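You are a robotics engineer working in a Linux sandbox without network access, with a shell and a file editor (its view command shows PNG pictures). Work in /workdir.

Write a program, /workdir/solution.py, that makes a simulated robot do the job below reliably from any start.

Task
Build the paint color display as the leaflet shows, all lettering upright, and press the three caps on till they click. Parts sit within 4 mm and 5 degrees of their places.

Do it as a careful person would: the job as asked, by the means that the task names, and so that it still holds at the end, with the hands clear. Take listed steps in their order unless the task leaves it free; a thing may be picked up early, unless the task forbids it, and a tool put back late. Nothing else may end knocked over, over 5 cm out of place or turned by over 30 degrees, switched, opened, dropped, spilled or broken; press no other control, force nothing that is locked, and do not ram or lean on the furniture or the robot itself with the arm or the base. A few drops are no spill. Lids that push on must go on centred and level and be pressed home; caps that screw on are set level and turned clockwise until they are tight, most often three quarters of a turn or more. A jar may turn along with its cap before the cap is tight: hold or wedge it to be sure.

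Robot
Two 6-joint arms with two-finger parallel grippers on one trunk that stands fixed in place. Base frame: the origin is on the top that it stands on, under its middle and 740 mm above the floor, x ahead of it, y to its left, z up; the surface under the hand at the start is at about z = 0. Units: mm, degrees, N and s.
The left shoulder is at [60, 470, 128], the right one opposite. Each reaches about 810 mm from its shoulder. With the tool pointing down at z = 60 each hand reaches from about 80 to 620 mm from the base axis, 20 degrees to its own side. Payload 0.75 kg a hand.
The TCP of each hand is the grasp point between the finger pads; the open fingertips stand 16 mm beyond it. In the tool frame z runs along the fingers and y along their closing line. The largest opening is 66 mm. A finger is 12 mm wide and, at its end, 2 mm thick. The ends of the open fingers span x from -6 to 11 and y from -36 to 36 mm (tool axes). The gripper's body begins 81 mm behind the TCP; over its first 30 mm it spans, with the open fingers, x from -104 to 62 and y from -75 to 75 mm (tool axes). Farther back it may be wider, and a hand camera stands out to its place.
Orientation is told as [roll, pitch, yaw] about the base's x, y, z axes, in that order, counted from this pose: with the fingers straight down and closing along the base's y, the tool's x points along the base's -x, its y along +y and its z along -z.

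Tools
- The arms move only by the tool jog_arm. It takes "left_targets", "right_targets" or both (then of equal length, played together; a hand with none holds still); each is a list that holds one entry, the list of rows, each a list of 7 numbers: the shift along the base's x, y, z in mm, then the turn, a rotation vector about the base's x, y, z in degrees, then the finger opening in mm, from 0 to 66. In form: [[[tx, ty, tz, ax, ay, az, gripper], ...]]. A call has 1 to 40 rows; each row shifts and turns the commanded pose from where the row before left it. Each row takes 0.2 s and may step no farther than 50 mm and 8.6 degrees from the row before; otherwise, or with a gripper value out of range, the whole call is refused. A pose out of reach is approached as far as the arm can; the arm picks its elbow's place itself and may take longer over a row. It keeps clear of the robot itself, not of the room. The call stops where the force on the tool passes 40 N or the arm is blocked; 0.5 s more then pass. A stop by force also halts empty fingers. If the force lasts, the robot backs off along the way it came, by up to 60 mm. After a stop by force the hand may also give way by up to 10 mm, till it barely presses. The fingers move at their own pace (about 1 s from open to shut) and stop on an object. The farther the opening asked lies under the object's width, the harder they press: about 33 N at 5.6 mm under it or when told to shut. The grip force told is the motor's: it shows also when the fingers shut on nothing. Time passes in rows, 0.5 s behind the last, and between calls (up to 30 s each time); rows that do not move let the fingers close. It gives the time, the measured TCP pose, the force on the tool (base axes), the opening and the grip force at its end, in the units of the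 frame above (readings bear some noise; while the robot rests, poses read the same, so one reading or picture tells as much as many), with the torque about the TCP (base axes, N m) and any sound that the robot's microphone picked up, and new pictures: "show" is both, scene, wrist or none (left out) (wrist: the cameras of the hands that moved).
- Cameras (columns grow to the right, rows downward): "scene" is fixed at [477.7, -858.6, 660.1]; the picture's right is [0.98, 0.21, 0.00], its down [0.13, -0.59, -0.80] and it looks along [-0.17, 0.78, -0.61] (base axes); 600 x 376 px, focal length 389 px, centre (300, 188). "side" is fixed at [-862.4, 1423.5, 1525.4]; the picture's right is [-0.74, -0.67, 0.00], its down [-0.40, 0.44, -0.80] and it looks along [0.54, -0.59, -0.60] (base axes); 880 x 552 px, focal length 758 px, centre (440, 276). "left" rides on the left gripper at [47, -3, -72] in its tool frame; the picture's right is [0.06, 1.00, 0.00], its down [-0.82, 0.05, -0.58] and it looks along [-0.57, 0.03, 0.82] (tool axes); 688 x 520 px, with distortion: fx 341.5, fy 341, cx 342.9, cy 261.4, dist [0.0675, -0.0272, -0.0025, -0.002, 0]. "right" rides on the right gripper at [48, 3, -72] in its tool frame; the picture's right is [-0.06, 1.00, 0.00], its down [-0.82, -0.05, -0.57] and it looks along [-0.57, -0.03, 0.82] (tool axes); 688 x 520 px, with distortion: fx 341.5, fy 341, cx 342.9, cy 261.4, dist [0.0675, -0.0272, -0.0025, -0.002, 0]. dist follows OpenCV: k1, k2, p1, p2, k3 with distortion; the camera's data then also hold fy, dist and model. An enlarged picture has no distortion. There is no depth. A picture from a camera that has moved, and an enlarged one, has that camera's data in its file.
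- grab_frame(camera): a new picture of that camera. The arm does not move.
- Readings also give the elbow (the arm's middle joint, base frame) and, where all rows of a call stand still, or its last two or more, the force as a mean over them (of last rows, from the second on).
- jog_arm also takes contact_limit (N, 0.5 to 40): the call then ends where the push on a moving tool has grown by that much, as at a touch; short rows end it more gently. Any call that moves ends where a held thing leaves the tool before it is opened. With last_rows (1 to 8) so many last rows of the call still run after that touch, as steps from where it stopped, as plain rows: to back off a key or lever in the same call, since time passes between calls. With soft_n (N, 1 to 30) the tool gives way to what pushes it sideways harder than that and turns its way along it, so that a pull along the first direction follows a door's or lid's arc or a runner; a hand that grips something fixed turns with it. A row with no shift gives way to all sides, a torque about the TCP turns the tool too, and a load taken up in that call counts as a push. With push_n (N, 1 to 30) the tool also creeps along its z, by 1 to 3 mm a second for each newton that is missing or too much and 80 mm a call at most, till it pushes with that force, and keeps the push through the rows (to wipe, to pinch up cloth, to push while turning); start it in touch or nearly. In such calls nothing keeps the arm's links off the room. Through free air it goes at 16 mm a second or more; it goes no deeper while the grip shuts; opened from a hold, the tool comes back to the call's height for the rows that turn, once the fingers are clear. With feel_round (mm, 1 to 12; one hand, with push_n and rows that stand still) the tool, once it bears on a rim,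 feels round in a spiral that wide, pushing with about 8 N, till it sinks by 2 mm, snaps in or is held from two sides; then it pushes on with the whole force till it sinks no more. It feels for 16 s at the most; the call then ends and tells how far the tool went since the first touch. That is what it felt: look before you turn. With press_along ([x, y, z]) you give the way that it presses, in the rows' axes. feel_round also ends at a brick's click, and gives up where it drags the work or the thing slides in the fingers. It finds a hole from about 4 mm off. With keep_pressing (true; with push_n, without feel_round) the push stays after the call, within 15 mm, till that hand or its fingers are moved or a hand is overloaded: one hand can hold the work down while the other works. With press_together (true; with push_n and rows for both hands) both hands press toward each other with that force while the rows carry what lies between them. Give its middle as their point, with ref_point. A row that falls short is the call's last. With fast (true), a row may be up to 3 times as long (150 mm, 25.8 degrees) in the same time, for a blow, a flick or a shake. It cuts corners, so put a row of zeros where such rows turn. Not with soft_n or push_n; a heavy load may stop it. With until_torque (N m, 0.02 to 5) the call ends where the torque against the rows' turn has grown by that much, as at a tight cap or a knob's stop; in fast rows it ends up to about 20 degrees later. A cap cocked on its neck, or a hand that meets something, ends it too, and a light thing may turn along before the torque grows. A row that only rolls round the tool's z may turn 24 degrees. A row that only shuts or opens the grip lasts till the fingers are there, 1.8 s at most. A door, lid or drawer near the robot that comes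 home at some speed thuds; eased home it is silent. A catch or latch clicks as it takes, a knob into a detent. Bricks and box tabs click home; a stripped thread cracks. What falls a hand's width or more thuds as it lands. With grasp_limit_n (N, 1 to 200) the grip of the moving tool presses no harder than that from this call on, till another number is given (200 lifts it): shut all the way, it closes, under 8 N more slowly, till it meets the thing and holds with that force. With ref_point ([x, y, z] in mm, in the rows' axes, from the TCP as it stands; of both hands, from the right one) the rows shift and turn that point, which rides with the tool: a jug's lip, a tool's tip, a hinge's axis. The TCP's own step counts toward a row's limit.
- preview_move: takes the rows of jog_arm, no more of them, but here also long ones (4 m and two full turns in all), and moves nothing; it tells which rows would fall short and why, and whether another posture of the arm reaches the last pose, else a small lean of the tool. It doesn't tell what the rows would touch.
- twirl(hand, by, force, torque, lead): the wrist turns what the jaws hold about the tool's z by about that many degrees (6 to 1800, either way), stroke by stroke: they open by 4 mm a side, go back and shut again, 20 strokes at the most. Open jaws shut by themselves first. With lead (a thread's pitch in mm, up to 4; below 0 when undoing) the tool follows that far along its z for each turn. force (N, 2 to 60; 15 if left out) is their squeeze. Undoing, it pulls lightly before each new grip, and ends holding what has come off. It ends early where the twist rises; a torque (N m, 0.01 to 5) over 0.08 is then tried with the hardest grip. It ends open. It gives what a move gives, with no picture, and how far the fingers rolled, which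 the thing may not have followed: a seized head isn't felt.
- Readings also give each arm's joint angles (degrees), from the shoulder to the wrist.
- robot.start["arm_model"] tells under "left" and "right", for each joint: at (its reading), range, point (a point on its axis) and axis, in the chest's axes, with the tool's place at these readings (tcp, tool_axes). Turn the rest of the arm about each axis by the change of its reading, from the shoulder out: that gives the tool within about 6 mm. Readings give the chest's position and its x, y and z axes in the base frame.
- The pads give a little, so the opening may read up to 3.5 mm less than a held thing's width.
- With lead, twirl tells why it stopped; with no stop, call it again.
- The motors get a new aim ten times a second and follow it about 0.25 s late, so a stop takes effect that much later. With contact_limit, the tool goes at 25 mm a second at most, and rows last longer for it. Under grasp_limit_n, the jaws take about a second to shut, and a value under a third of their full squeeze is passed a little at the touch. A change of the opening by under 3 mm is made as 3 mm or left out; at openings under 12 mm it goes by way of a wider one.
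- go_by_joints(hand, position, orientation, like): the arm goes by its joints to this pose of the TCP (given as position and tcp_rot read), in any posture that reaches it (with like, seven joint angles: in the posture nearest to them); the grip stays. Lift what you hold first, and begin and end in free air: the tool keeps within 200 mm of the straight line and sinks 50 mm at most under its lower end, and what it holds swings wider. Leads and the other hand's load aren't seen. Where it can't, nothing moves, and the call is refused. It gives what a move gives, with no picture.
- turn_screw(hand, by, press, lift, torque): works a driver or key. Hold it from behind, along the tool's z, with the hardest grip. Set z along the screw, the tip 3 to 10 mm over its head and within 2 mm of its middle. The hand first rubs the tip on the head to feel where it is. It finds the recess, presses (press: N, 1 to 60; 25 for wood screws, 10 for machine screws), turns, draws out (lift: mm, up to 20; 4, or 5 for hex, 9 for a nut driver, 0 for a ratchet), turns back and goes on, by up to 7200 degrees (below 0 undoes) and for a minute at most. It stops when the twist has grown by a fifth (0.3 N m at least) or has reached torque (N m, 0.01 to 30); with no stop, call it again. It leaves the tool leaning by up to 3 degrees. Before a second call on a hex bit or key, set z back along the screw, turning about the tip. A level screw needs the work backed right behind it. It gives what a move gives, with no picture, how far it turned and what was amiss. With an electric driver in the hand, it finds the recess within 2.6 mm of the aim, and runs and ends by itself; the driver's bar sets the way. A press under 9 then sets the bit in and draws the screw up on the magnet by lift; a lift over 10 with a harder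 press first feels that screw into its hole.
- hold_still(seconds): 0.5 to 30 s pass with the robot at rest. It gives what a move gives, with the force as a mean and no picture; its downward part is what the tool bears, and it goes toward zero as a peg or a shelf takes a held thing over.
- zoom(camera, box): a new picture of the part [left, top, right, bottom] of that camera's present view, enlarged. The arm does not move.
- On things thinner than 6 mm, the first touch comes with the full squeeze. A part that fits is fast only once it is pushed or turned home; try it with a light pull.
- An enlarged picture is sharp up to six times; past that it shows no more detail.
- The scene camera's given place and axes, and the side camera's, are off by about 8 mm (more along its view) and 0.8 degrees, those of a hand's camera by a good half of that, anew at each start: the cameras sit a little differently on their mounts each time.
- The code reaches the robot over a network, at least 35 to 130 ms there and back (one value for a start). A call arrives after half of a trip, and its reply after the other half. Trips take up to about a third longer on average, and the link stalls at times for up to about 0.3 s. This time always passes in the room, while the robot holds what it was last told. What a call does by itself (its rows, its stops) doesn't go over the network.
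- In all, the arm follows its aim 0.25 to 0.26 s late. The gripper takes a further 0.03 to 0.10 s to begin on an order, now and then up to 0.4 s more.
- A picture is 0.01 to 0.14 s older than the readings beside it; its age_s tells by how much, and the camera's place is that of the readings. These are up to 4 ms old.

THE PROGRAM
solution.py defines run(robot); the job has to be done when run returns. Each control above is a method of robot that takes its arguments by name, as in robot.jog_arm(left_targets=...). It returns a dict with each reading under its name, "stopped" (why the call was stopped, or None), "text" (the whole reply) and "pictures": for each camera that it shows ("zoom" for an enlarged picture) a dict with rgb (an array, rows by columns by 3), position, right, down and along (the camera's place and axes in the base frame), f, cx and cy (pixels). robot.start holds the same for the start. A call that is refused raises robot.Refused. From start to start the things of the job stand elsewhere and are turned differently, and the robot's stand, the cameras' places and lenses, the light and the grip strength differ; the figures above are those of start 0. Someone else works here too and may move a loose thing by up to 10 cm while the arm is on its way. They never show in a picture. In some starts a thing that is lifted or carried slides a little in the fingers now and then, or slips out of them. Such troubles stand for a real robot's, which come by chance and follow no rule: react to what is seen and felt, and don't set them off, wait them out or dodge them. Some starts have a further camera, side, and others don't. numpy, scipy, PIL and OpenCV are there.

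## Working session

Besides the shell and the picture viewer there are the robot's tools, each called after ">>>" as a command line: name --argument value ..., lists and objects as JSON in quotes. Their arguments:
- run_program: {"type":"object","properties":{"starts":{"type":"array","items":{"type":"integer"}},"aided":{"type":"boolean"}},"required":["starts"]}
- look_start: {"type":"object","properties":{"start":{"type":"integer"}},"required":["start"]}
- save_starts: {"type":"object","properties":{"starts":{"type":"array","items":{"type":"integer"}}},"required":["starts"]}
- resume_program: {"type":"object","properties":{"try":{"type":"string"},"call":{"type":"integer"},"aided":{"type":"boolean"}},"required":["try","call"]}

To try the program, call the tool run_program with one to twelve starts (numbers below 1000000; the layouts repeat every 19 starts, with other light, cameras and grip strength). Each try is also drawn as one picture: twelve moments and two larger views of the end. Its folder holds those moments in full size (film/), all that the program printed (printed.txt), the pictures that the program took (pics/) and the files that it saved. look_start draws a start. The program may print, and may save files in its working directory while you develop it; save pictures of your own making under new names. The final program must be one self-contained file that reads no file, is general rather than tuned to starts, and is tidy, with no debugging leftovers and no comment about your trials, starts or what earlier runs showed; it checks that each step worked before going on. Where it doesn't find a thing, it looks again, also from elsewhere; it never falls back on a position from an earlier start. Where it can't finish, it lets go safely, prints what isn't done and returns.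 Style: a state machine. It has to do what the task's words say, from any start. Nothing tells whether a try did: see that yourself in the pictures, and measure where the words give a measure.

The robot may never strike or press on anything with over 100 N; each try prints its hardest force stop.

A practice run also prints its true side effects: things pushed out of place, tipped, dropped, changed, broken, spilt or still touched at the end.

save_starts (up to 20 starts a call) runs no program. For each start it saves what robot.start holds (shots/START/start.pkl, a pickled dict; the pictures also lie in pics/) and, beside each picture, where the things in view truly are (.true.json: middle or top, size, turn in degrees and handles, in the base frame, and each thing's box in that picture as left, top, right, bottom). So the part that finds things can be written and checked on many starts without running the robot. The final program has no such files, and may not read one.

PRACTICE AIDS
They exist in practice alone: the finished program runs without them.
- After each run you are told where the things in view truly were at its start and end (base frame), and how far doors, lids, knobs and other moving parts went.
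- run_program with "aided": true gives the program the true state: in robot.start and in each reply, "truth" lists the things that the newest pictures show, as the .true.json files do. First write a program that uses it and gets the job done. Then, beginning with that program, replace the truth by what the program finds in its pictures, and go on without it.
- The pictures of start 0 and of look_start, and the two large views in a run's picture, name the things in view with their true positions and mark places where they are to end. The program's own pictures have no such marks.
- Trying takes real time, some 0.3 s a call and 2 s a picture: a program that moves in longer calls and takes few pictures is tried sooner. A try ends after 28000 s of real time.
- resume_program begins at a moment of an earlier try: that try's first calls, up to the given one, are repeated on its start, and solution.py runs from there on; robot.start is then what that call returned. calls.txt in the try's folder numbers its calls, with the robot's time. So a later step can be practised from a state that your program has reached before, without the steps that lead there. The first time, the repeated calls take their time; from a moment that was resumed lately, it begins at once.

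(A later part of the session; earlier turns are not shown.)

```bash
cd /workdir; cat src/00_head* src/10_geometry* src/30_shapes* src/40_belief*
```

```text
"""Builds the paint color display with two arms.

The readings of the arms are some millimetres and degrees off, so one Kalman filter holds the
errors of arms and cameras together with the poses of all things.  It is fed by fitting the
edges of the things' known shapes to pictures.  A state machine (class Job) takes the leaflet's
steps in their order: find the part, plan a grip, pick, hand over if need be, align under the
other hand's camera, insert, and check.  Lengths are in mm, angles in radians.
"""
import collections
import functools
import heapq
import itertools

import cv2
import numpy as np

HANDS = ("left", "right")
OTHER = {"left": "right", "right": "left"}
SIDE = {"left": 1, "right": -1}
X, Y, Z = np.eye(3)
DEG = np.pi / 180
OPEN = 66.0


class Setback(Exception):
    """A step did not work out; the state machine decides how to go on."""
# ---------------------------------------------------------------------------- geometry

def rot(vector):
    return cv2.Rodrigues(np.asarray(vector, float))[0]


def unrot(R):
    """The rotation vector of R."""
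    axis = np.array([R[2, 1] - R[1, 2], R[0, 2] - R[2, 0], R[1, 0] - R[0, 1]]) / 2
    sine, cosine = np.linalg.norm(axis), (np.trace(R) - 1) / 2
    if sine > 1e-6:
        return axis * np.arctan2(sine, cosine) / sine
    return axis if cosine > 0 else cv2.Rodrigues(R)[0].ravel()


def unit(v):
    return v / (np.linalg.norm(v, axis=-1, keepdims=True) + 1e-12)


def pose(R=None, p=(0, 0, 0)):
    T = np.eye(4)
    if R is not None:
        T[:3, :3] = R
    T[:3, 3] = p
    return T


def shift(p):
    return pose(None, p)


def turn(vector):
    return pose(rot(vector))


def inv(T):
    return pose(T[:3, :3].T, -T[:3, :3].T @ T[:3, 3])


def apply(T, points):
    return np.asarray(points) @ T[:3, :3].T + T[:3, 3]


def twist(x):
    """The pose of a shift x[:3] and a rotation vector x[3:]."""
    return pose(rot(x[3:]), x[:3])


def untwist(T):
    return np.r_[T[:3, 3], unrot(T[:3, :3])]


def adjoint(T):
    """Carries a small twist from the frame T to the frame that T is given in."""
    A = np.zeros((6, 6))
    A[:3, :3] = A[3:, 3:] = T[:3, :3]
    A[:3, 3:] = np.cross(T[:3, 3], T[:3, :3].T).T
    return A


def apart(A, B):
    """Distance and angle between two poses."""
    x = untwist(inv(A) @ B)
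    return np.linalg.norm(x[:3]), np.linalg.norm(x[3:])


def about_face(T):
    """A pose turned by half a turn about the vertical through its origin."""
    return pose(rot(Z * np.pi) @ T[:3, :3], T[:3, 3])


def spread(mm, degrees):
    """A pose's covariance from the deviations along and about its axes."""
    return np.diag(np.r_[np.ones(3) * mm, np.ones(3) * degrees * DEG] ** 2)


class Boxes:
    """Oriented boxes that stand for solids in the tests for clearance and for free sight."""

    def __init__(self, centre, axes, half):
        self.centre, self.axes, self.half = centre, axes, half

    @staticmethod
    def of(*spans):
        """Boxes along the axes, each given as (x0, x1, y0, y1, z0, z1)."""
        s = np.array(spans, float).reshape(-1, 3, 2)
        return Boxes(s.mean(2), np.tile(np.eye(3), (len(s), 1, 1)), abs(s[..., 1] - s[..., 0]) / 2)

    @staticmethod
    def join(groups):
        groups = list(groups) or [Boxes.of()]
        return Boxes(*(np.concatenate([getattr(g, field) for g in groups])
                       for field in ("centre", "axes", "half")))

    def at(self, T):
        return Boxes(apply(T, self.centre), T[:3, :3] @ self.axes, self.half)

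    def grown(self, margin):
        return Boxes(self.centre, self.axes, np.maximum(self.half + margin, 0.05))

    def reach(self):
        return (abs(self.axes) * self.half[:, None]).sum(2)

    def gap(self, other, most=30.0):
        """The least separation from the other boxes, up to `most`; negative where they overlap."""
        between = other.centre[None] - self.centre[:, None]
        i, j = np.nonzero((abs(between) < self.reach()[:, None] + other.reach()[None] + most).all(2))
        if not len(i):
            return most
        a, b = self.half[i], other.half[j]
        back = self.axes[i].transpose(0, 2, 1)
        R, t = back @ other.axes[j], (back @ between[i, j][..., None])[..., 0]
        A = abs(R)
        own = abs(t) - a - (A * b[:, None]).sum(2)
        theirs = abs((R * t[..., None]).sum(1)) - b - (A * a[..., None]).sum(1)
        u, v = [1, 2, 0], [2, 0, 1]
        crossed = (abs(t[:, v, None] * R[:, u] - t[:, u, None] * R[:, v])
                   - a[:, u, None] * A[:, v] - a[:, v, None] * A[:, u]
                   - b[:, None, u] * A[:, :, v] - b[:, None, v] * A[:, :, u])
        sine = np.sqrt(np.maximum(1 - R * R, 1e-9))
        crossed = np.where(sine > 0.02, crossed / sine, -np.inf).max((1, 2))
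        return min(most, np.maximum(np.maximum(own.max(1), theirs.max(1)), crossed).min())

    def hide(self, eye, points, slack=1.0):
        """Which points lie more than `slack` behind the surface of a box, seen from the eye."""
        low, high = np.minimum(points.min(0), eye), np.maximum(points.max(0), eye)
        near = (abs(self.centre - (low + high) / 2) < self.reach() + (high - low) / 2).all(1)
        axes, half = self.axes[near], self.half[near, None]
        origin = ((eye - self.centre[near])[:, None] @ axes)
        rays = points - eye
        step = unit(rays)[None] @ axes
        step = np.where(abs(step) < 1e-9, 1e-9, step)
        first, second = (-half - origin) / step, (half - origin) / step
        enter, leave = np.minimum(first, second).max(2), np.maximum(first, second).min(2)
        return ((enter < leave) & (enter > 0) & (enter < np.linalg.norm(rays, axis=1) - slack)).any(0)
# ---------------------------------------------------------------------------- shapes of the things

class Shape:
    """A thing's boxes, its straight edges, and the point clouds of its round pieces."""

    def __init__(self, size):
        self.size = np.array(size, float)
        self.spans, self.slanted, self.edges, self.rounds = [], [], [], []
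        self.mark = None

    def boxes(self):
        return Boxes.join([Boxes.of(*self.spans), *self.slanted])

    def skin(self):
        """Points spread over the surface, with normals as long as the area that each stands for."""
        rng, boxes, count = np.random.default_rng(0), self.mark or self.boxes, 240
        areas = 4 * boxes.half.prod(1)[:, None] / boxes.half
        k, face = np.divmod(rng.choice(areas.size, count, p=areas.ravel() / areas.sum()), 3)
        normals = np.eye(3)[face] * (1 if self.mark else rng.choice([-1, 1], (count, 1)))
        points = np.where(normals, normals, rng.uniform(-1, 1, (count, 3))) * np.maximum(boxes.half[k] - 0.5, 0)
        points, normals = ((boxes.axes[k] @ v[..., None])[..., 0] for v in (points, normals))
        if not self.edges:
            normals = unit(points)
            points = normals * (self.size / 2 - 1)
        return boxes.centre[k] + points, normals * 2 * areas.sum() / count

    def solid(self, *span):
        self.spans.append(span)
        return self

    def edge(self, start, end, normal, other_normal, bevel=0.0, doubt=0.1):
        self.edges.append(np.r_[start, end, normal, other_normal, bevel, doubt])
        return self

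    def block(self, *span, bevels=(0.0, 0.0, 0.0), foot_doubt=0.5):
        """A box with the bevels of its foot, upright and top edges; shadows blur those at the foot."""
        ends = np.reshape(span, (3, 2)).astype(float)
        for along, i, j in itertools.product(range(3), (0, 1), (0, 1)):
            a, b = (along + 1) % 3, (along + 2) % 3
            start, end = ends[:, 0].copy(), ends[:, 1].copy()
            start[a] = end[a] = ends[a, i]
            start[b] = end[b] = ends[b, j]
            level = int(start[2] == ends[2, 1]) + int(end[2] == ends[2, 1])
            self.edge(start, end, np.eye(3)[a] * (2 * i - 1), np.eye(3)[b] * (2 * j - 1),
                      bevels[level], 0.1 if level else foot_doubt)
        return self.solid(*span)

    def rim(self, corners, normal=Z, doubt=0.5):
        for start, end in zip(corners, np.roll(corners, -1, 0)):
            self.edge(start, end, normal, normal, 0.0, doubt)
        return self

    def slot(self, x, y, z, length, width):
        return self.rim(np.array([(x + a * length / 2, y + b * width / 2, z)
                                  for a, b in ((-1, -1), (1, -1), (1, 1), (-1, 1))]))

    def lathe(self, profile):
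        """A convex piece turned about z from (radius, z) pairs."""
        angles = np.arange(32) * np.pi / 16
        self.rounds.append(np.array([(r * np.cos(a), r * np.sin(a), z) for r, z in profile for a in angles]))
        return self

    def outline(self, eye, pitch):
        """Points, about `pitch` apart, on the edges that face the eye.

        Each row holds the point, the edge's direction, the way out of the silhouette (zero on
        an inner edge), the edge's number and its doubt in mm.
        """
        rows = []
        for number, edge in enumerate(self.edges):
            start, end, n1, n2 = edge[:12].reshape(4, 3)
            sight = unit(eye - (start + end) / 2)
            facing = (n1 @ sight > 0.03, n2 @ sight > 0.03)
            if not any(facing):
                continue
            along, out, inset = unit(end - start), np.zeros(3), (n1 + n2) / 2
            if not all(facing):
                out = unit(np.cross(along, sight))
                out *= np.sign(out @ inset)
                inset = n2 if out @ n1 > out @ n2 else n1
            count = int(np.clip(np.linalg.norm(end - start) / pitch, 1, 40))
            points = start + np.outer((np.arange(count) + 1) / (count + 1), end - start) - inset * edge[12]
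            rows.append(np.c_[points, np.tile(np.r_[along, out, number, edge[13]], (count, 1))])
        for number, cloud in enumerate(self.rounds):
            sight = unit(cloud.mean(0) - eye)
            across = np.linalg.svd(sight[None])[2][1:]
            flat = (cloud - eye) @ across.T / ((cloud - eye) @ sight)[:, None] * 1000
            hull = cloud[cv2.convexHull(flat.astype(np.float32), returnPoints=False).ravel()]
            hull = np.vstack([hull, hull[:1]])
            way = np.r_[0, np.cumsum(np.linalg.norm(np.diff(hull @ across.T, axis=0), axis=1))]
            count = int(np.clip(2 * way[-1] / pitch, 16, 48))
            stations = (np.arange(count)[:, None] + [0.2, 0.5, 0.8]) * way[-1] / count
            before, points, after = np.array([np.interp(stations, way, c) for c in hull.T]).transpose(2, 1, 0)
            along = unit((after - before) @ across.T @ across)
            out = np.cross(along, sight)
            out *= np.sign(((points - cloud.mean(0)) * out).sum(1))[:, None]
            numbers = len(self.edges) + 4 * number + np.arange(count) * 4 // count
            rows.append(np.c_[points, along, out, numbers, np.full(count, 0.15)])
        return np.vstack(rows) if rows else np.zeros((0, 11))


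# Origins lie in the middle of each thing, with x along its length and z up.
POST_PITCH, POST_ROW, SLOT_ROW, SLOT_DEPTH, PLINTH_TOP = 100.0, 14.0, -32.0, 12.0, 17.0
TENON, POST_BODY, PIN = 23.0, 130.0, 23.0
POST_FOOT = TENON - 88.0
POST_TOP = POST_FOOT + POST_BODY
HOLDER_PITCH, HOLDER_ROW, HOLDER_TOP = 66.0, 24.0, 14.4
TRAY_SLOTS = [(108.0 * i, 42.0 * j) for i in (-0.5, 0.5) for j in (-1.5, -0.5, 0.5, 1.5)]
TRAY_FLOOR = 6.0
SHEET, PLAN_HEIGHT = turn(X * 60 * DEG), 43.5


def plank_shape(length, thickness, height, bevels):
    return Shape((length, thickness, height)).block(
        -length / 2, length / 2, -thickness / 2, thickness / 2, -height / 2, height / 2, bevels=bevels, foot_doubt=0.3)


def plinth_shape():
    shape = Shape((270, 100, 34)).block(-135, 135, -50, 50, -17, 17, foot_doubt=1.0)
    for k in (-1, 0, 1):
        shape.slot(k * POST_PITCH, POST_ROW, 16.2, 18.6, 12.6)
    return shape.slot(0, SLOT_ROW, 16.2, 122, 9.6)


def holder_shape():
    shape = Shape((190, 100, 2 * HOLDER_TOP)).block(-95, 95, -50, 50, -HOLDER_TOP, HOLDER_TOP, foot_doubt=1.0)
    return shape.slot(0, -28, HOLDER_TOP - 0.8, 122, 9.6)


def tray_shape():
    shape = Shape((220, 164, 16)).block(-110, 110, -82, 82, -8, 8, foot_doubt=1.0)
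    for x, y in TRAY_SLOTS:
        shape.slot(x, y, 7.2, 90.4, 11.2)
    return shape


def post_shape():
    shape = Shape((24, 22, 176))
    shape.block(-12, 12, -11, -5.7, POST_FOOT, POST_TOP, bevels=(0.2, 0.2, 0.2), foot_doubt=0.3)
    shape.block(-12, 12, 5.7, 11, POST_FOOT, POST_TOP, bevels=(0.2, 0.2, 0.2), foot_doubt=0.3)
    shape.edges = [edge for edge in shape.edges if 11 in abs(edge[[1, 4]])]
    shape.solid(-5.5, 5.5, -5.7, 5.7, POST_FOOT, POST_TOP)
    shape.block(-9, 9, -6, 6, -88, POST_FOOT, bevels=(1.8, 0.0, 0.0))
    shape.solid(-3.5, 3.5, -3.5, 3.5, POST_TOP, 88)
    return shape.lathe([(4, POST_TOP), (4, 82), (3, 86), (1.5, 88)])


def rail_shape():
    return Shape((240, 28, 12)).block(-120, 120, -14, 14, -6, 6, foot_doubt=0.3)


def cap_shape():
    return Shape((23, 23, 23)).solid(-10, 10, -10, 10, -11.5, 11.5).lathe(
        [(9, -11.5), (11.5, -7.4), (11.5, 3.5), (8.6, 9.3), (3.5, 11.5)])


def leaflet_shape():
    """The sheet on its easel, from the middle of its dark plan view, by which it is found."""
    shape = Shape((138, 25, 44))
    for x0, x1, y0, y1 in ((-336, 84, -44.7, 257.3), (-69, 69, -25.2, 25.2)):
        corners = apply(SHEET, [(x0, y0, 0), (x1, y0, 0), (x1, y1, 0), (x0, y1, 0)])
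        shape.rim(corners, SHEET[:3, 2], doubt=1.0)
    shape.solid(-336, 84, -18, 168, -PLAN_HEIGHT, 4 - PLAN_HEIGHT)
    for z in np.arange(0, 201, 40):
        shape.solid(-326, 74, z * 0.577 + 6, 163, z - 40, z)
    shape.slanted.append(Boxes.of((-336, 84, -44.7, 257.3, -4, -0.5)).at(SHEET))
    shape.mark = Boxes.of((-69, 69, -25.2, 25.2, -0.1, 0.1)).at(SHEET)
    return shape


def fingers_shape():
    """The edges of the open fingers that stand out in their own hand's picture."""
    shape = Shape((12, 66, 60))
    for mirror, (start, end, out) in itertools.product(np.array([(1, 1, 1), (1, -1, 1)]), (
            ((-3.77, 33.34, 14), (-19.9, 37.92, -30), -X), ((-2, 33.44, 16.56), (6.5, 33.44, 16.56), Z - Y),
            ((7.71, 34.33, 14), (13.32, 47.6, -15), X))):
        shape.edge(start * mirror, end * mirror, -Z, Z + 0.3 * out * mirror)
    return shape


SHAPES = {"plinth": plinth_shape(), "holder": holder_shape(), "tray": tray_shape(), "leaflet": leaflet_shape(),
          "post": post_shape(), "rail": rail_shape(), "cap": cap_shape(), "fingers": fingers_shape(),
          "slat": plank_shape(88, 10, 32, (0.8, 0.5, 0.8)), "sign": plank_shape(120, 8, 32, (1.0, 0.0, 1.4))}
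# ---------------------------------------------------------------------------- belief

class Frame:
    """A pose relative to a parent frame, with its six places in the filter's state."""

    def __init__(self, name, parent, local, index, kind=None):
        self.name, self.parent, self.local, self.index, self.kind = name, parent, local, index, kind
        self.shape = SHAPES.get(kind)
        self.known, self.width = False, 0.0    # the width is the fingers' opening while they hold it


class Belief:
    """A Kalman filter over the errors of arms and cameras and the poses of the things.

    A parent is None (the table), a hand's name (its tool) or another frame.  Each joint is off
    by a fixed offset, a sag under its load, and a drift that fades as the arm moves on.
    """

    OFFSET = np.array([1.2, 1.2, 1.2, 3.5, 3.0, 3.0]) * DEG
    SAG = np.array([0.0, 0.3, 0.3, 0.4, 0.4, 0.0]) * DEG
    DRIFT = np.array([0.08, 0.08, 0.1, 0.2, 0.2, 0.2]) * DEG

    def __init__(self, start):
        self.P, self.surveyed = np.zeros((0, 0)), False
        self.things, self.base, self.camera, self.mount, self.fingers = [], {}, {}, {}, {}
        self.error, self.error_index, self.joints, self.opening = {}, {}, {}, {}
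        for hand in HANDS:
            tool = read_tool(start, hand)
            self.joints[hand], self.opening[hand] = read_joints(start, hand), start[hand + "_gripper_width"]
            self.error[hand] = np.zeros((3, 6))
            self.error_index[hand] = self._extend(np.diag(np.r_[self.OFFSET, self.SAG, self.DRIFT] ** 2))
            self.base[hand] = self._frame(hand, None, shift(SHOULDER[hand]), spread(1.5, 0.15))
            self.mount[hand] = inv(tool) @ read_camera(start["pictures"][hand])
            self.camera[hand] = self._frame(hand, hand, self.mount[hand], spread([3.5, 3.5, 7], 0.4))
            self.fingers[hand] = self._frame(hand, hand, np.eye(4), spread(0.3, 0.15), "fingers")
        for name, picture in start["pictures"].items():
            if name in ("scene", "side"):
                self.camera[name] = self._frame(name, None, read_camera(picture), spread([8, 8, 16], 0.8))

    def _extend(self, covariance):
        index = slice(len(self.P), len(self.P) + len(covariance))
        self.P = np.pad(self.P, (0, len(covariance)))
        self.P[index, index] = covariance
        return index

    def _frame(self, name, parent, local, covariance, kind=None):
        return Frame(name, parent, local, self._extend(covariance), kind)

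    def add(self, name, kind):
        self.things.append(self._frame(name, None, np.eye(4), spread(1.0, 1.0), kind))
        return self.things[-1]

    def take_joints(self, hand, q):
        """Takes new joint readings; the drift of each joint fades with the way gone."""
        way = abs(q - self.joints[hand])
        keep = np.exp(-(way + 0.3 * way.max()) / 0.6 - 0.002)
        index = np.arange(len(self.P))[self.error_index[hand]][12:]
        self.error[hand][2] *= keep
        self.P[index] *= keep[:, None]
        self.P[:, index] *= keep
        self.P[index, index] += (1 - keep ** 2) * self.DRIFT ** 2
        self.joints[hand] = q

    @staticmethod
    def _loads(hand, q):
        _, _, tool, axes, points = links(hand, q)
        levers = np.cross(apply(tool, Z * -100) - points, -Z)
        return (levers * axes).sum(1) / [1, 400, 300, 100, 100, 1]

    def joint_error(self, hand, q):
        offset, sag, drift = self.error[hand]
        return offset + sag * self._loads(hand, q) + drift

    def true_links(self, hand, q=None):
        """As links(), with the errors known so far."""
        q = self.joints[hand] if q is None else q
        B = self.base[hand].local @ shift(-SHOULDER[hand])
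        upper, fore, tool, axes, points = links(hand, q + self.joint_error(hand, q))
        return B @ upper, B @ fore, B @ tool, axes @ B[:3, :3].T, apply(B, points)

    def tool(self, hand, q=None):
        return self.true_links(hand, q)[2]

    def joints_for(self, hand, T):
        """The joint readings at which the tool truly has the pose T, or None."""
        q = inverse(hand, shift(SHOULDER[hand]) @ inv(self.base[hand].local) @ T)
        return None if q is None else q - self.joint_error(hand, q - self.error[hand][0])

    def where(self, frame):
        if frame is None:
            return np.eye(4)
        return self.tool(frame) if frame in HANDS else self.where(frame.parent) @ frame.local

    def _jacobian(self, frame):
        """How the state moves a frame, as a twist in the table's axes."""
        if frame is None:
            return np.zeros((6, len(self.P)))
        if frame in HANDS:
            axes, points = self.true_links(frame)[3:]
            columns = np.c_[np.cross(points, axes), axes].T
            J = self._jacobian(self.base[frame])
            J[:, self.error_index[frame]] = np.c_[columns, columns * self._loads(frame, self.joints[frame]), columns]
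            return J
        J = self._jacobian(frame.parent)
        J[:, frame.index] = adjoint(self.where(frame))
        return J

    def relative(self, frame, origin):
        """A frame's pose seen from another, and how the state moves it along its own axes."""
        T = self.where(frame)
        return inv(self.where(origin)) @ T, adjoint(inv(T)) @ (self._jacobian(frame) - self._jacobian(origin))

    def doubt(self, frame, origin):
        J = self.relative(frame, origin)[1]
        return J @ self.P @ J.T

    def put(self, thing, parent, local, covariance):
        """Forgets what was known of a thing and gives it a new pose."""
        self.P[thing.index] = self.P[:, thing.index] = 0
        self.P[thing.index, thing.index] = covariance
        thing.parent, thing.local, thing.known = parent, local, True

    def turn_round(self, thing, T):
        """Turns a thing by T into another pose in which it looks much the same."""
        A = adjoint(inv(T))
        self.P[thing.index] = A @ self.P[thing.index]
        self.P[:, thing.index] = self.P[:, thing.index] @ A.T
        thing.local = thing.local @ T

    def lose(self, thing):
        """Forgets where a thing is; its last pose stays as a hint for the search."""
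        thing.parent, thing.local, thing.known = None, self.where(thing), False

    def loosen(self, thing, covariance):
        self.P[thing.index, thing.index] += covariance

    def correct(self, frame, origin, seen, information):
        """Takes in a fit: `seen` is the best relative pose given the prior and a picture."""
        for _ in range(3):
            T, J = self.relative(frame, origin)
            PJ = self.P @ J.T
            self._step(PJ @ np.linalg.solve(J @ PJ, untwist(inv(T) @ seen)))
        self.P -= PJ @ np.linalg.solve(information @ J @ PJ + np.eye(6), information) @ PJ.T
        self.P = (self.P + self.P.T) / 2

    def constrain(self, frame, origin, T, covariance):
        """Takes in that a relative pose is T, to within a covariance."""
        expected, prior = self.relative(frame, origin)[0], self.doubt(frame, origin)
        x = prior @ np.linalg.solve(prior + covariance, untwist(inv(expected) @ T))
        self.correct(frame, origin, expected @ twist(x), np.linalg.inv(covariance))

    def _step(self, dx):
        for hand in HANDS:
            self.error[hand] += dx[self.error_index[hand]].reshape(3, 6)
        for frame in [*self.base.values(), *self.camera.values(), *self.fingers.values(), *self.things]:
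            frame.local = frame.local @ twist(dx[frame.index])

    def arm_boxes(self, hand, q=None, opening=None):
        upper, fore, tool = self.true_links(hand, q)[:3]
        gripper = gripper_boxes(self.opening[hand] if opening is None else opening)
        return Boxes.join([UPPER_BOX.at(upper), FORE_BOX.at(fore), gripper.at(tool)])

    def thing_boxes(self, without=()):
        return Boxes.join(thing.shape.boxes.at(self.where(thing))
                          for thing in self.things if thing.known and thing not in without)

    def screens(self, camera, thing):
        """All that may hide a thing from a camera."""
        if thing.kind == "fingers":
            return Boxes.of()
        arms = [finger_boxes(self.opening[hand]).at(self.tool(hand)) if hand == camera
                else self.arm_boxes(hand) for hand in HANDS]
        return Boxes.join([self.thing_boxes([thing]), MAST, ARM_FEET, *arms])
```

```bash
cd /workdir; cat src/50_vision* src/55_finding*
```

```text
# ---------------------------------------------------------------------------- fitting edges

class View:
    """A picture, freed of distortion."""

    def __init__(self, camera, picture):
        self.camera, self.f = camera, picture["f"]
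        self.centre = np.array([picture["cx"], picture["cy"]])
        self.rgb = np.ascontiguousarray(picture["rgb"])
        self.size = np.array(self.rgb.shape[1::-1])
        self.valid = np.ones(self.rgb.shape[:2], np.uint8)
        if picture.get("dist") is not None:
            K = np.array([[self.f, 0, self.centre[0]], [0, self.f, self.centre[1]], [0, 0, 1]])
            lens = K.copy()
            lens[1, 1] = picture.get("fy", self.f)
            dist = np.asarray(picture["dist"], float)
            self.rgb, self.valid = (cv2.undistort(image, lens, dist, None, K) for image in (self.rgb, self.valid))
        self.valid = cv2.erode(self.valid, np.ones((7, 7)), borderValue=0) > 0
        self.tones = cv2.GaussianBlur(np.sqrt(self.rgb.astype(np.float32) + 8), (0, 0), 0.7)
        red, green, blue = cv2.split(np.log(cv2.GaussianBlur(self.rgb.astype(np.float32), (0, 0), 1.0) + 4))
        self.tints = cv2.merge([red - green, blue - green, (red + green + blue) / 3])

    def pixels(self, points):
        """Where points, given in the camera's frame, lie in the picture."""
        return points[..., :2] / np.maximum(points[..., 2:], 1.0) * self.f + self.centre

    def rays(self, pixels):
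        flat = (np.asarray(pixels, float) - self.centre) / self.f
        return np.concatenate([flat, np.ones(flat.shape[:-1] + (1,))], -1)

    def read(self, image, pixels):
        """The image's values at the nearest pixels."""
        u, v = np.moveaxis(np.clip(pixels + 0.5, 0, self.size - 1).astype(int), -1, 0)
        return image[v, u]

    def steps(self, pixels, normals, reach, count):
        """The strongest steps of colour along each normal: their offsets and strengths."""
        across, along = np.arange(-reach - 2, reach + 3), np.arange(-2, 3) * 1.2
        grid = (pixels[:, None, None] + across[:, None, None] * normals[:, None, None]
                + along[:, None] * (normals[:, None, None, ::-1] * [1, -1]))
        grid = grid.reshape(len(pixels), -1, 2).astype(np.float32)
        profile = cv2.remap(self.tones, grid, None, cv2.INTER_LINEAR, borderMode=cv2.BORDER_REPLICATE)
        profile = profile.reshape(len(pixels), len(across), len(along), 3).mean(2)
        slope = np.linalg.norm(profile[:, 2:] - profile[:, :-2], axis=2)
        before, here, after = slope[:, :-2], slope[:, 1:-1], slope[:, 2:]
        peaks = np.where((here >= before) & (here > after), here, 0)
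        exact = np.clip((before - after) / np.minimum(2 * (before - 2 * here + after), -1e-6), -0.5, 0.5)
        best = np.argsort(-peaks, 1)[:, :count]
        return best - reach + np.take_along_axis(exact, best, 1), np.take_along_axis(peaks, best, 1)


class Fit:
    """Fits a thing's edges to a view.  Poses are those of the thing in the camera's frame."""

    def __init__(self, scan, thing, slack=0.0):
        belief, view, self.slack = scan.belief, scan.view, slack
        self.belief, self.view, self.thing, self.mask = belief, view, thing, scan.mask(thing)
        self.camera = belief.camera[view.camera]
        self.expected = belief.relative(thing, self.camera)[0]
        self.prior = belief.doubt(thing, self.camera) + slack
        self.screens = belief.screens(view.camera, thing).at(inv(belief.where(self.camera))).grown(0.5)
        self.pose, self.information, self.support, self.count = self.expected, None, 0.0, 0
        self.filled = self.shown = 1.0

    def _sample(self):
        """Lays points on the visible edges, with their normals in the picture and the Jacobian."""
        view, T, shape = self.view, self.pose, self.thing.shape
        scale = view.f / max(np.linalg.norm(T[:3, 3]), 80.0)
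        eye = inv(T)[:3, 3]
        rows = shape.outline(eye, max(5 / scale, 2.0))
        points = apply(T, rows[:, :3])
        pixels = view.pixels(points)
        keep = (points[:, 2] > 25) & view.read(view.valid, pixels)
        if keep.any():
            keep[keep] = ~(self.screens.hide(np.zeros(3), points[keep], 2.5)
                           | shape.boxes.grown(-0.9).hide(eye, rows[keep, :3]) & bool(shape.edges))
        tangents = view.pixels(points + 0.1 * rows[:, 3:6] @ T[:3, :3].T) - pixels
        keep &= np.linalg.norm(tangents, axis=1) > 0.025 * scale
        rows, points, self.pixels = rows[keep], points[keep], pixels[keep]
        self.normals = unit(tangents[keep])[:, ::-1] * [1, -1]
        slope = np.c_[self.normals, -(self.normals * points[:, :2]).sum(1) / points[:, 2]]
        slope = (slope * view.f / points[:, 2:]) @ T[:3, :3]
        self.J = np.c_[slope, np.cross(rows[:, :3], slope)]
        self.outward = np.sign((slope * rows[:, 6:9]).sum(1))
        self.edge = rows[:, 9].astype(int)
        self.bias = np.hypot(0.25, rows[:, 10] * view.f / points[:, 2])
        self.count = len(rows)
        return self.count >= 10

    def _likeness(self, offsets):
        """How well the colours on both sides of each step suit the edge, from 0 to 1."""
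        sides = offsets[..., None] + [-4, -2, 2, 4]
        own = self.view.read(self.mask, self.pixels[:, None, None] + sides[..., None] * self.normals[:, None, None])
        before, after, outward = own[..., :2].mean(2), own[..., 2:].mean(2), self.outward[:, None]
        return np.where(outward, np.maximum(outward * (before - after), 0), np.minimum(before, after))

    def _search(self, covariance, starts, rng):
        """Moves the pose to where most edge points meet a step, trying from many starts."""
        extent = np.sqrt(((self.J @ covariance) * self.J).sum(1))
        reach = int(np.clip(3 * np.percentile(extent, 92) + 3, 4, 90))
        offsets, strength = self.view.steps(self.pixels, self.normals, reach, 3 if reach < 12 else 6)
        clear = np.clip((strength - 0.12) / 0.5, 0, 1) ** 0.7 * (0.8 + 0.2 * np.minimum(strength / 3, 1))
        worth = clear * (0.35 + 0.65 * self._likeness(offsets))
        x = rng.multivariate_normal(np.zeros(6), covariance, starts, method="cholesky") * 1.2
        x[0] = 0
        stiffness, pull = np.linalg.inv(self.prior), untwist(inv(self.pose) @ self.expected)
        share = np.bincount(self.edge)[self.edge]
        outer = (self.J[:, :, None] * self.J[:, None]).reshape(-1, 36)
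        for width in np.geomspace(max(reach / 6, 1.2), 0.7, 7):
            miss = offsets[None] - (x @ self.J.T)[..., None]
            match = worth / (1 + miss ** 2 / (width ** 2 + 2 * self.bias[:, None] ** 2)) ** 2
            choice = match.argmax(2)[..., None]
            match, miss = (np.take_along_axis(a, choice, 2)[..., 0] for a in (match, miss))
            weight = match / (0.3 * width ** 2 + 0.5 * share * self.bias ** 2)
            information = (weight @ outer).reshape(-1, 6, 6)
            force = (weight * miss) @ self.J + (pull - x) @ stiffness
            x += np.linalg.solve(information + stiffness, force[..., None])[..., 0]
        score = (match / np.sqrt(share)).sum(1) - 0.25 * (((x - pull) @ stiffness) * (x - pull)).sum(1)
        best = score.argmax()
        self.pose, self.information = self.pose @ twist(x[best]), information[best]
        self.miss = miss[best]
        self.match = (clear / (1 + (offsets - (self.J @ x[best])[:, None]) ** 2
                               / (0.8 + 2 * self.bias[:, None] ** 2)) ** 2).max(1)
        self.support = self.match.mean()

    def vagueness(self):
        """By how many pixels the thing's edges may be off; None if they are out of sight."""
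        return np.median(np.sqrt(((self.J @ self.prior) * self.J).sum(1))) if self._sample() else None

    def run(self, start=None):
        """Searches round the expected pose, or near a given one; returns the edges' support."""
        rng, covariance = np.random.default_rng(0), self.prior
        if start is not None:
            sight = np.r_[unit(inv(start)[:3, 3]), 0, 0, 0]
            near = spread(1.5 + 0.04 * self.thing.shape.size, 3.0) + np.outer(sight, sight) * 15 ** 2
            gain = near @ np.linalg.inv(near + self.prior)
            self.pose, covariance = start @ twist(gain @ untwist(inv(start) @ self.expected)), near - gain @ near
        for starts, narrowing in ((120, 1.0), (30, 0.1), (10, 0.01), (1, 1e-4)):
            if not self._sample():
                self.support = 0.0
                break
            self._search((covariance + covariance.T) * narrowing / 2 + spread(1e-3, 1e-3), starts, rng)
        return self.support

    @property
    def surprise(self):
        """How far the fit lies from the expected pose, in standard deviations."""
        x = untwist(inv(self.expected) @ self.pose)
        return np.sqrt(x @ np.linalg.solve(self.prior, x))

    @property
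    def posterior(self):
        return np.linalg.inv(self.information + np.linalg.inv(self.prior))

    @property
    def merit(self):
        return self.support * self.filled ** 2 * np.sqrt(self.count) - 0.1 * self.surprise ** 2

    def accept(self):
        self.belief.loosen(self.thing, self.slack)
        self.belief.correct(self.thing, self.camera, self.pose, self.information)
# ---------------------------------------------------------------------------- finding things by colour

# Log ratios red/green and blue/green and log brightness, against the table's: means, deviations.
COLOURS = {"table": (0.0, 0.0, -0.1, 0.022, 0.025, 0.25), "red": (0.72, 0.06, -0.7, 0.17, 0.05, 0.35),
           "black": (-0.07, 0.16, -1.1, 0.05, 0.08, 0.35), "orange": (0.5, -0.58, -0.45, 0.07, 0.11, 0.35),
           "blue": (-0.43, 0.4, -0.45, 0.12, 0.08, 0.35), "yellow": (0.1, -0.78, -0.3, 0.05, 0.16, 0.35),
           "green": (-0.38, -0.28, -0.5, 0.1, 0.07, 0.35), "white": (-0.07, 0.11, 0.2, 0.025, 0.03, 0.3),
           "pink": (0.28, 0.21, -0.05, 0.06, 0.045, 0.35), "cream": (-0.01, -0.095, 0.05, 0.022, 0.033, 0.33),
           "pale": (0.09, -0.135, -0.05, 0.025, 0.03, 0.27), "dark": (0.19, -0.1, -0.75, 0.08, 0.12, 0.33)}
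PAINT = {"leaflet": ["dark"], "tray": ["pale", "cream"], "holder": ["pale", "cream"], "plinth": ["dark"],
         "post": ["dark"], "rail": ["dark"], "sign": ["cream"], "cap": ["white"], "fingers": ["black"]}

# The ways in which each kind can rest on the table, and how closely it then keeps to them.
FLAT, HALF_TURN = turn(X * 90 * DEG), turn(Z * np.pi)
RESTS = {"leaflet": [shift(Z * PLAN_HEIGHT)], "tray": [shift(Z * 8)], "holder": [shift(Z * HOLDER_TOP)],
         "plinth": [shift(Z * 17)], "rail": [shift(Z * 6)], "cap": [shift(Z * 11.5)],
         "post": [shift(Z * 88), shift(Z * 11) @ FLAT, shift(Z * 12) @ turn(Y * 90 * DEG)],
         "slat": [shift(Z * 18), shift(Z * 5) @ FLAT], "sign": [shift(Z * 20), shift(Z * 6) @ FLAT]}
LEVEL, PROPPED = spread([60, 60, 0.3], [0.1, 0.1, 30]), spread([60, 60, 7], [3, 3, 30])
RESTING = {"slat": PROPPED, "sign": PROPPED, "post": PROPPED, "cap": spread([60, 60, 0.5], 0.1)}
SOLITARY, LETTERED = ("slat", "sign", "cap"), ("slat", "sign")
ZONE = np.array([[-20, -640], [700, 640]])


def in_own_axes(covariance, T):
    """A covariance along the axes that T is given in, turned to T's own axes."""
    A = adjoint(pose(T[:3, :3].T))
    return A @ covariance @ A.T


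def table_tint(belief, view):
    """The most common tint where a view should show the table; None if it shows too little."""
    grid = np.c_[np.random.default_rng(0).uniform([0, -600], [520, 600], (6000, 2)), np.zeros(6000)]
    points = apply(inv(belief.where(belief.camera[view.camera])), grid)
    pixels = view.pixels(points)
    seen = view.read(view.tints, pixels[(points[:, 2] > 30) & view.read(view.valid, pixels)])
    if len(seen) < 300:
        return None
    seen = seen[seen[:, 2] > np.percentile(seen[:, 2], 75) - 0.4]
    tint = np.median(seen, 0)
    for width in (0.06, 0.04, 0.03):
        near = np.linalg.norm(seen[:, :2] - tint[:2], axis=1) < width
        tint = np.median(seen[near], 0) if near.any() else tint
    return tint


class Scan:
    """A view's pixels, sorted by colour."""

    def __init__(self, belief, view, table):
        self.belief, self.view = belief, view
        tints = view.tints - table.astype(np.float32)
        costs = [((tints - model[:3]) / model[3:]) ** 2 @ np.ones(3, np.float32) + 2 * np.log(model[3:]).sum()
                 for model in np.array(list(COLOURS.values()), np.float32)]
        self.labels = np.argmin(costs, 0)
        self.blind = self._mask(["black"]) | ~view.valid

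    @property
    def eye(self):
        return self.belief.where(self.belief.camera[self.view.camera])

    def _mask(self, colours):
        return np.isin(list(COLOURS), colours)[self.labels] & self.view.valid

    def mask(self, thing):
        return self._mask(PAINT.get(thing.kind, [thing.name]))

    def _cover(self, shape, poses, votes):
        """For each pose, the votes of the pixels that the shape covers, and their number."""
        points, normals = shape.skin
        poses = inv(self.eye) @ poses
        R = poses[:, :3, :3].transpose(0, 2, 1)
        points = points @ R + poses[:, None, :3, 3]
        depth = np.maximum(points[..., 2], 30)
        area = np.maximum(-((normals @ R) * points).sum(2), 0) * self.view.f ** 2 / depth ** 3
        return (area * self.view.read(votes, self.view.pixels(points))).sum(1), area.sum(1)

    def fill(self, thing, T):
        """The share of a thing's visible surface that has its colour, and the visible share."""
        points, normals = thing.shape.skin
        points = apply(T, points)
        area = np.maximum((unit(self.eye[:3, 3] - points) * (normals @ T[:3, :3].T)).sum(1), 0)
        pixels = self.view.pixels(apply(inv(self.eye), points))
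        coloured = self.view.read(self.mask(thing), pixels)
        shown = (coloured | ~self.view.read(self.blind, pixels)) & ~self.belief.screens(
            self.view.camera, thing).hide(self.eye[:3, 3], points, 3.0)
        return area @ (coloured & shown) / (area @ shown + 1e-9), area @ shown / area.sum()

    def lettering(self, thing):
        """1 if a part's lettering shows upright, -1 if upside down, 0 if it cannot be made out.

        The lettering is a band of fine contrast that lies toward the upper edge of either face.
        """
        T, view = self.belief.where(thing), self.view
        eye = apply(inv(T), self.eye[:3, 3])
        x, z = np.meshgrid(np.arange(-32, 32, 0.4), [-6, -5, -4, -3, 3, 4, 5, 6])
        points = apply(T, np.c_[x.ravel(), np.full(x.size, np.sign(eye[1]) * thing.shape.size[1] / 2), z.ravel()])
        pixels = view.pixels(apply(inv(self.eye), points))
        hidden = self.belief.screens(view.camera, thing).grown(3).hide(self.eye[:3, 3], points, 5.0)
        usable = (view.read(view.valid, pixels) & ~hidden).reshape(x.shape).all(0)
        usable = usable[1:] & usable[:-1]
        if abs(unit(eye)[1]) < 0.4 or usable.mean() < 0.3 or view.f / np.linalg.norm(eye) < 2:
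            return 0
        tones = cv2.remap(view.tones, pixels.reshape(*x.shape, 2).astype(np.float32), None, cv2.INTER_LINEAR)
        lower, upper = (np.diff(tones.mean(2))[:, usable] ** 2).reshape(2, -1).mean(1) + 1e-3
        return int(upper > 3 * lower) - int(lower > 3 * upper)

    def candidates(self, thing):
        """Where the thing would match a patch of its colour: overlap, pose as seen and as at rest."""
        rng, eye, found = np.random.default_rng(0), self.eye[:3, 3], []
        screens = self.belief.screens(self.view.camera, thing).grown(3)
        mask = cv2.morphologyEx(self.mask(thing).astype(np.uint8), cv2.MORPH_OPEN, np.ones((2, 2)))
        votes = np.where(mask, 1.0, 0.85 * self.blind - 1.0)
        _, patches, stats, _ = cv2.connectedComponentsWithStats(mask)
        for patch in np.flatnonzero(stats[:, 4] > 25)[1:]:
            rays = self.view.rays(rng.choice(np.argwhere(patches == patch), 60)[:, ::-1]) @ self.eye[:3, :3].T
            for rest in RESTS[thing.kind]:
                depth = (rest[2, 3] - eye[2]) / np.minimum(rays[:, 2], -0.05)
                places = eye + rays * depth[:, None]
                places = places[((places[:, :2] > ZONE[0]) & (places[:, :2] < ZONE[1])).all(1)]
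                extent = np.sort(thing.shape.size) * self.view.f / np.median(depth)
                if len(places) and stats[patch, 4] > 0.25 * extent[0] * extent[2]:
                    places = places[~screens.hide(eye, places, 8.0)]
                    if len(places) >= 6:
                        total, area, *poses = self._climb(thing, rest, places, votes, rng)
                        if total > 0.45 * max(area, stats[patch, 4] * (thing.kind in SOLITARY)):
                            found.append((total / max(area, stats[patch, 4]), *poses))
        return sorted(found, key=lambda entry: -entry[0])[:5]

    def _climb(self, thing, rest, places, votes, rng):
        """Searches place, heading and range for the most votes; gives votes, area and poses."""
        trials = np.array([(x, y, yaw, 0) for x, y, _ in places[:25]
                           for yaw in (np.arange(12) + rng.uniform()) * 30 * DEG])
        for width in np.geomspace(0.12, 0.01, 7):
            cosine, sine = np.cos(trials[:, 2]), np.sin(trials[:, 2])
            poses = np.tile(np.eye(4), (len(trials), 1, 1))
            poses[:, :2, :2] = np.array([[cosine, -sine], [sine, cosine]]).transpose(2, 0, 1)
            poses[:, :2, 3] = trials[:, :2]
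            poses = poses @ rest
            poses[:, :3, 3] += unit(self.eye[:3, 3] - poses[:, :3, 3]) * 25 * np.tanh(trials[:, 3:])
            total, area = self._cover(thing.shape, poses, votes)
            best = np.argsort(-total)[:6]
            steps = rng.normal(0, width, (120, 4)) * [*[thing.shape.size.max()] * 2, 2.0, 6.0]
            trials = np.vstack([trials[best], trials[best].repeat(20, 0) + steps * rng.integers(0, 2, (120, 4))])
        T = poses[best[0]]
        sight = T[:3, 3] - self.eye[:3, 3]
        return total[best[0]], area[best[0]], T, shift(sight * (rest[2, 3] - T[2, 3]) / sight[2]) @ T
```

```bash
cd /workdir; cat src/57_eyes*
```

```text
# ---------------------------------------------------------------------------- keeping track of the things

class Eyes:
    """Takes pictures and feeds what they show to the belief."""

    def __init__(self, robot, belief):
        self.robot, self.belief = robot, belief
        self.frames = {camera: View(camera, robot.start["pictures"][camera]) for camera in belief.camera}
        self.tables = {camera: [] for camera in belief.camera}
        self.fronts = {thing: 0.0 for thing in belief.things if thing.kind in ("plinth", "holder")}
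        self.unread = set()    # lying parts whose upper edge is not known yet
        self.trust = collections.defaultdict(float)    # a thing's best fit, less its later absences
        for view in self.frames.values():
            self._note_table(view)

    def _note_table(self, view):
        tint = table_tint(self.belief, view)
        if tint is not None:
            self.tables[view.camera].append(tint)

    def _scan(self, view):
        tints = self.tables[view.camera] or sum(self.tables.values(), [])
        return Scan(self.belief, view, np.median(tints, 0))

    def wide(self, camera, calibrating=False):
        view = View(camera, self.robot.grab_frame(camera=camera)["pictures"][camera])
        if calibrating:
            self._note_table(view)
        scan = self._scan(view)
        if camera in HANDS and self.belief.opening[camera] > OPEN - 0.5:
            self.track(scan, self.belief.fingers[camera])
        return scan

    def close(self, camera, points, margin):
        """An enlarged view of some points with `margin` mm round them; None if they are out of view."""
        frame = self.frames[camera]
        points = apply(inv(self.belief.where(self.belief.camera[camera])), points)
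        pixels = frame.pixels(points)
        if points[:, 2].min() < 30 or not frame.read(frame.valid, pixels).any():
            return None
        pixels = np.clip(pixels, 0, frame.size)
        extent = np.ptp(pixels, axis=0) + 2 * margin * frame.f / points[:, 2].min()
        size = frame.size * np.clip((extent / frame.size).max(), 1 / 6, 1)
        corner = np.clip((pixels.min(0) + pixels.max(0) - size) / 2, 0, frame.size - size)
        box = [int(value) for value in (*corner, *(corner + size))]
        return self._scan(View(camera, self.robot.zoom(camera=camera, box=box)["pictures"]["zoom"]))

    @staticmethod
    def _started(scan, thing, seen, slack=0.0):
        """A fit that starts from a pose which the colours suggest, and has to agree with them."""
        fit = Fit(scan, thing, slack)
        fit.run(inv(scan.eye) @ seen)
        fit.filled, fit.shown = scan.fill(thing, scan.eye @ fit.pose)
        if fit.filled < 0.72 or fit.shown < 0.5 or fit.surprise > 5:
            fit.support = 0.0
        return fit

    def _from_colours(self, scan, thing, slack=0.0):
        return [self._started(scan, thing, self._nearest_twin(thing, seen), slack)
                for _, seen, _ in scan.candidates(thing)]

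    def _nearest_twin(self, thing, T):
        """Of the poses in which a thing looks as in T, the one nearest to its believed pose."""
        believed = self.belief.where(thing)
        if thing.kind == "cap":
            return pose(believed[:3, :3], T[:3, 3])
        return min((T @ turn(axis * np.pi) for axis in (0 * X, X, Y, Z)), key=lambda twin: apart(twin, believed)[1])

    def track(self, scan, thing, slack=None):
        """Refines the pose of a known thing; says whether it was seen, or None if out of sight.

        With slack, a poor fit gives way to a clearly better one that far off.
        """
        fit = Fit(scan, thing)
        vagueness = fit.vagueness()
        if vagueness is None:
            return None
        fit.run()
        if vagueness > 8 and thing.kind != "fingers" and thing.parent is None:
            fit = max(self._from_colours(scan, thing) + [self._started(scan, thing, scan.eye @ fit.pose)],
                      key=lambda fit: fit.merit)
        if fit.surprise > 5:
            fit.support = 0.0
        if slack is not None and fit.support < 0.75:
            loose = Fit(scan, thing, slack)
            loose.run()
            rivals = [self._started(scan, thing, scan.eye @ loose.pose, slack)]
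            rivals += self._from_colours(scan, thing, slack) if thing.parent is None else []
            rival = max(rivals, key=lambda fit: fit.merit)
            if rival.support > max(fit.support + 0.13, 0.58) and (
                    rival.filled > scan.fill(thing, scan.eye @ fit.pose)[0] - 0.02):
                fit = rival
        if fit.support < (0.72 if thing.kind == "fingers" else 0.48):
            return False
        fit.accept()
        self.trust[thing] = max(self.trust[thing], fit.support)
        return True

    def review(self, scan, thing):
        """Tracks a thing that may have been shoved on the table or have slid in the fingers."""
        if thing.parent in HANDS:
            return self.track(scan, thing, in_own_axes(spread([6, 0.3, 6], [0.5, 10, 0.5]), thing.local))
        if thing.parent is None:
            shoved = spread([45, 45, 0.3], [0.1, 0.1, 25]) + RESTING.get(thing.kind, LEVEL) * np.diag([0, 0, 1, 1, 1, 0])
            return self.track(scan, thing, in_own_axes(shoved, thing.local))
        return self.track(scan, thing)

    def find_among(self, scan, thing, places):
        """Finds a part near one of some poses in its parent's frame; the first is the likeliest."""
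        belief, best = self.belief, (0.45, None, thing.local)
        for place in places:
            filled, shown = scan.fill(thing, belief.where(thing.parent) @ place)
            if filled > 0.7 and shown > 0.3:
                thing.local = place
                fit = Fit(scan, thing, spread([0.3, 0.3, 2.0], [0.5, 1.5, 0.5]))
                worth = fit.run() + (-0.05 if place is not places[0] else 0.14 if filled > 0.85 else 0.06)
                say('among', round(place[2, 3] - places[0][2, 3]), np.round([filled, shown, fit.support], 2))
                if worth > best[0] and fit.surprise < 5 and fit.posterior[2, 2] < 0.8:
                    best = (worth, fit, place)
        _, fit, thing.local = best
        if fit:
            fit.accept()
        return bool(fit)

    def settle(self, thing):
        """Takes in that a small part with nothing else under it rests flat on the table."""
        T = thing.local
        axis = abs(T[2, :3]).argmax()
        rested = pose(rot(np.cross(T[:3, axis] * np.sign(T[2, axis]), Z)) @ T[:3, :3],
                      [*T[:2, 3], thing.shape.size[axis] / 2])
        if thing.shape.boxes.at(rested).gap(self.belief.thing_boxes([thing])) > 1 and apart(T, rested)[1] < 9 * DEG:
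            self.belief.constrain(thing, None, rested, in_own_axes(LEVEL, rested))

    def _best_find(self, scan, thing, near=None):
        """The best fit of a thing anywhere in a view or near a point, and its pose at rest."""
        best = (0.0, None, None)
        leaflet = self.belief.thing_boxes([other for other in self.belief.things if other.kind != "leaflet"])
        candidates = scan.candidates(thing)
        if thing.kind in ("plinth", "holder", "post"):
            candidates += [(overlap, about_face(seen), about_face(rested)) for overlap, seen, rested in candidates]
        for overlap, seen, rested in candidates:
            if near is not None and np.linalg.norm(rested[:3, 3] - near[0]) > near[1]:
                continue
            self._rest(thing, rested)
            fit = self._started(scan, thing, seen)
            small = thing.kind in SOLITARY
            if small and thing.shape.boxes.at(scan.eye @ fit.pose).gap(leaflet) < 0:
                continue
            if fit.support > (0.42 if small else 0.6) and fit.shown > (0.75 if small else 0.6):
                best = max(best, (fit.support + overlap, fit, thing.local), key=lambda entry: entry[0])
        thing.known = False
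        return best[1:]

    def _rest(self, thing, T):
        self.belief.put(thing, None, T, in_own_axes(RESTING.get(thing.kind, LEVEL), T))

    def discover(self, scan, thing):
        """Searches a wide view for a thing that is unknown or in doubt.

        A small one has to stand an enlarged look as well.
        """
        belief = self.belief
        before = thing.local, thing.known, belief.P.copy()
        fit, rested = self._best_find(scan, thing)
        if fit and thing.kind in SOLITARY:
            closer = self.close(scan.view.camera, apply(scan.eye @ fit.pose, thing.shape.skin[0]), 25)
            fit, rested = self._best_find(closer, thing, (rested[:3, 3], 40)) if closer else (None, None)
        if not fit or before[1] and fit.support < self.trust[thing] + 0.08:
            thing.local, thing.known, belief.P = before
            return False
        self._rest(thing, rested)
        fit.accept()
        self.trust[thing] = fit.support
        self.unread.discard(thing)
        if thing.kind in LETTERED and rested[2, 2] < 0.5:
            self.unread.add(thing)
        for content in belief.things:
            content.known |= content.parent is thing
        return True

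    def _check_front(self, scan, fixture):
        """Turns a fixture round if its slots and contents fit better that way, over all views."""
        parts, hits = [thing for thing in self.belief.things if fixture in (thing, thing.parent)], []
        for _ in range(2):
            fits = [Fit(scan, part) for part in parts]
            hits.append(sum((fit.run() - 0.35) * fit.count for fit in fits))
            self.belief.turn_round(fixture, HALF_TURN)
        self.fronts[fixture] += hits[0] - hits[1]
        if self.fronts[fixture] < 0:
            self.fronts[fixture] *= -1
            self.belief.turn_round(fixture, HALF_TURN)

    def read_upright(self, scan, thing):
        """Puts right which edge of a lettered part is the upper one, if the lettering shows."""
        verdict = scan.lettering(thing)
        if verdict:
            self.unread.discard(thing)
        if verdict < 0:
            self.belief.turn_round(thing, turn(Y * np.pi))

    def study(self, camera, calibrating=False):
        """Tracks the known things in a wide view and searches it for the others.

        Gives the scan and the things that should have shown in it but did not.
        """
        scan, things = self.wide(camera, calibrating), self.belief.things
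        for fixture, evidence in self.fronts.items():
            if fixture.known and evidence < 150:
                self._check_front(scan, fixture)
        waiting = [thing for thing in things if thing.known and thing.parent not in HANDS]
        waiting = [thing for thing in waiting if thing.kind == "rail" or self.track(scan, thing) is False]
        unseen = [thing for thing in waiting if self.review(scan, thing) is False]
        for thing in unseen:
            self.trust[thing] -= 0.05
        for thing in things:
            doubted = thing in unseen and thing.kind in SOLITARY and self.trust[thing] < 0.55
            if thing.parent is None and (doubted or not thing.known) and self.discover(scan, thing) and doubted:
                unseen.remove(thing)
        return scan, unseen
```

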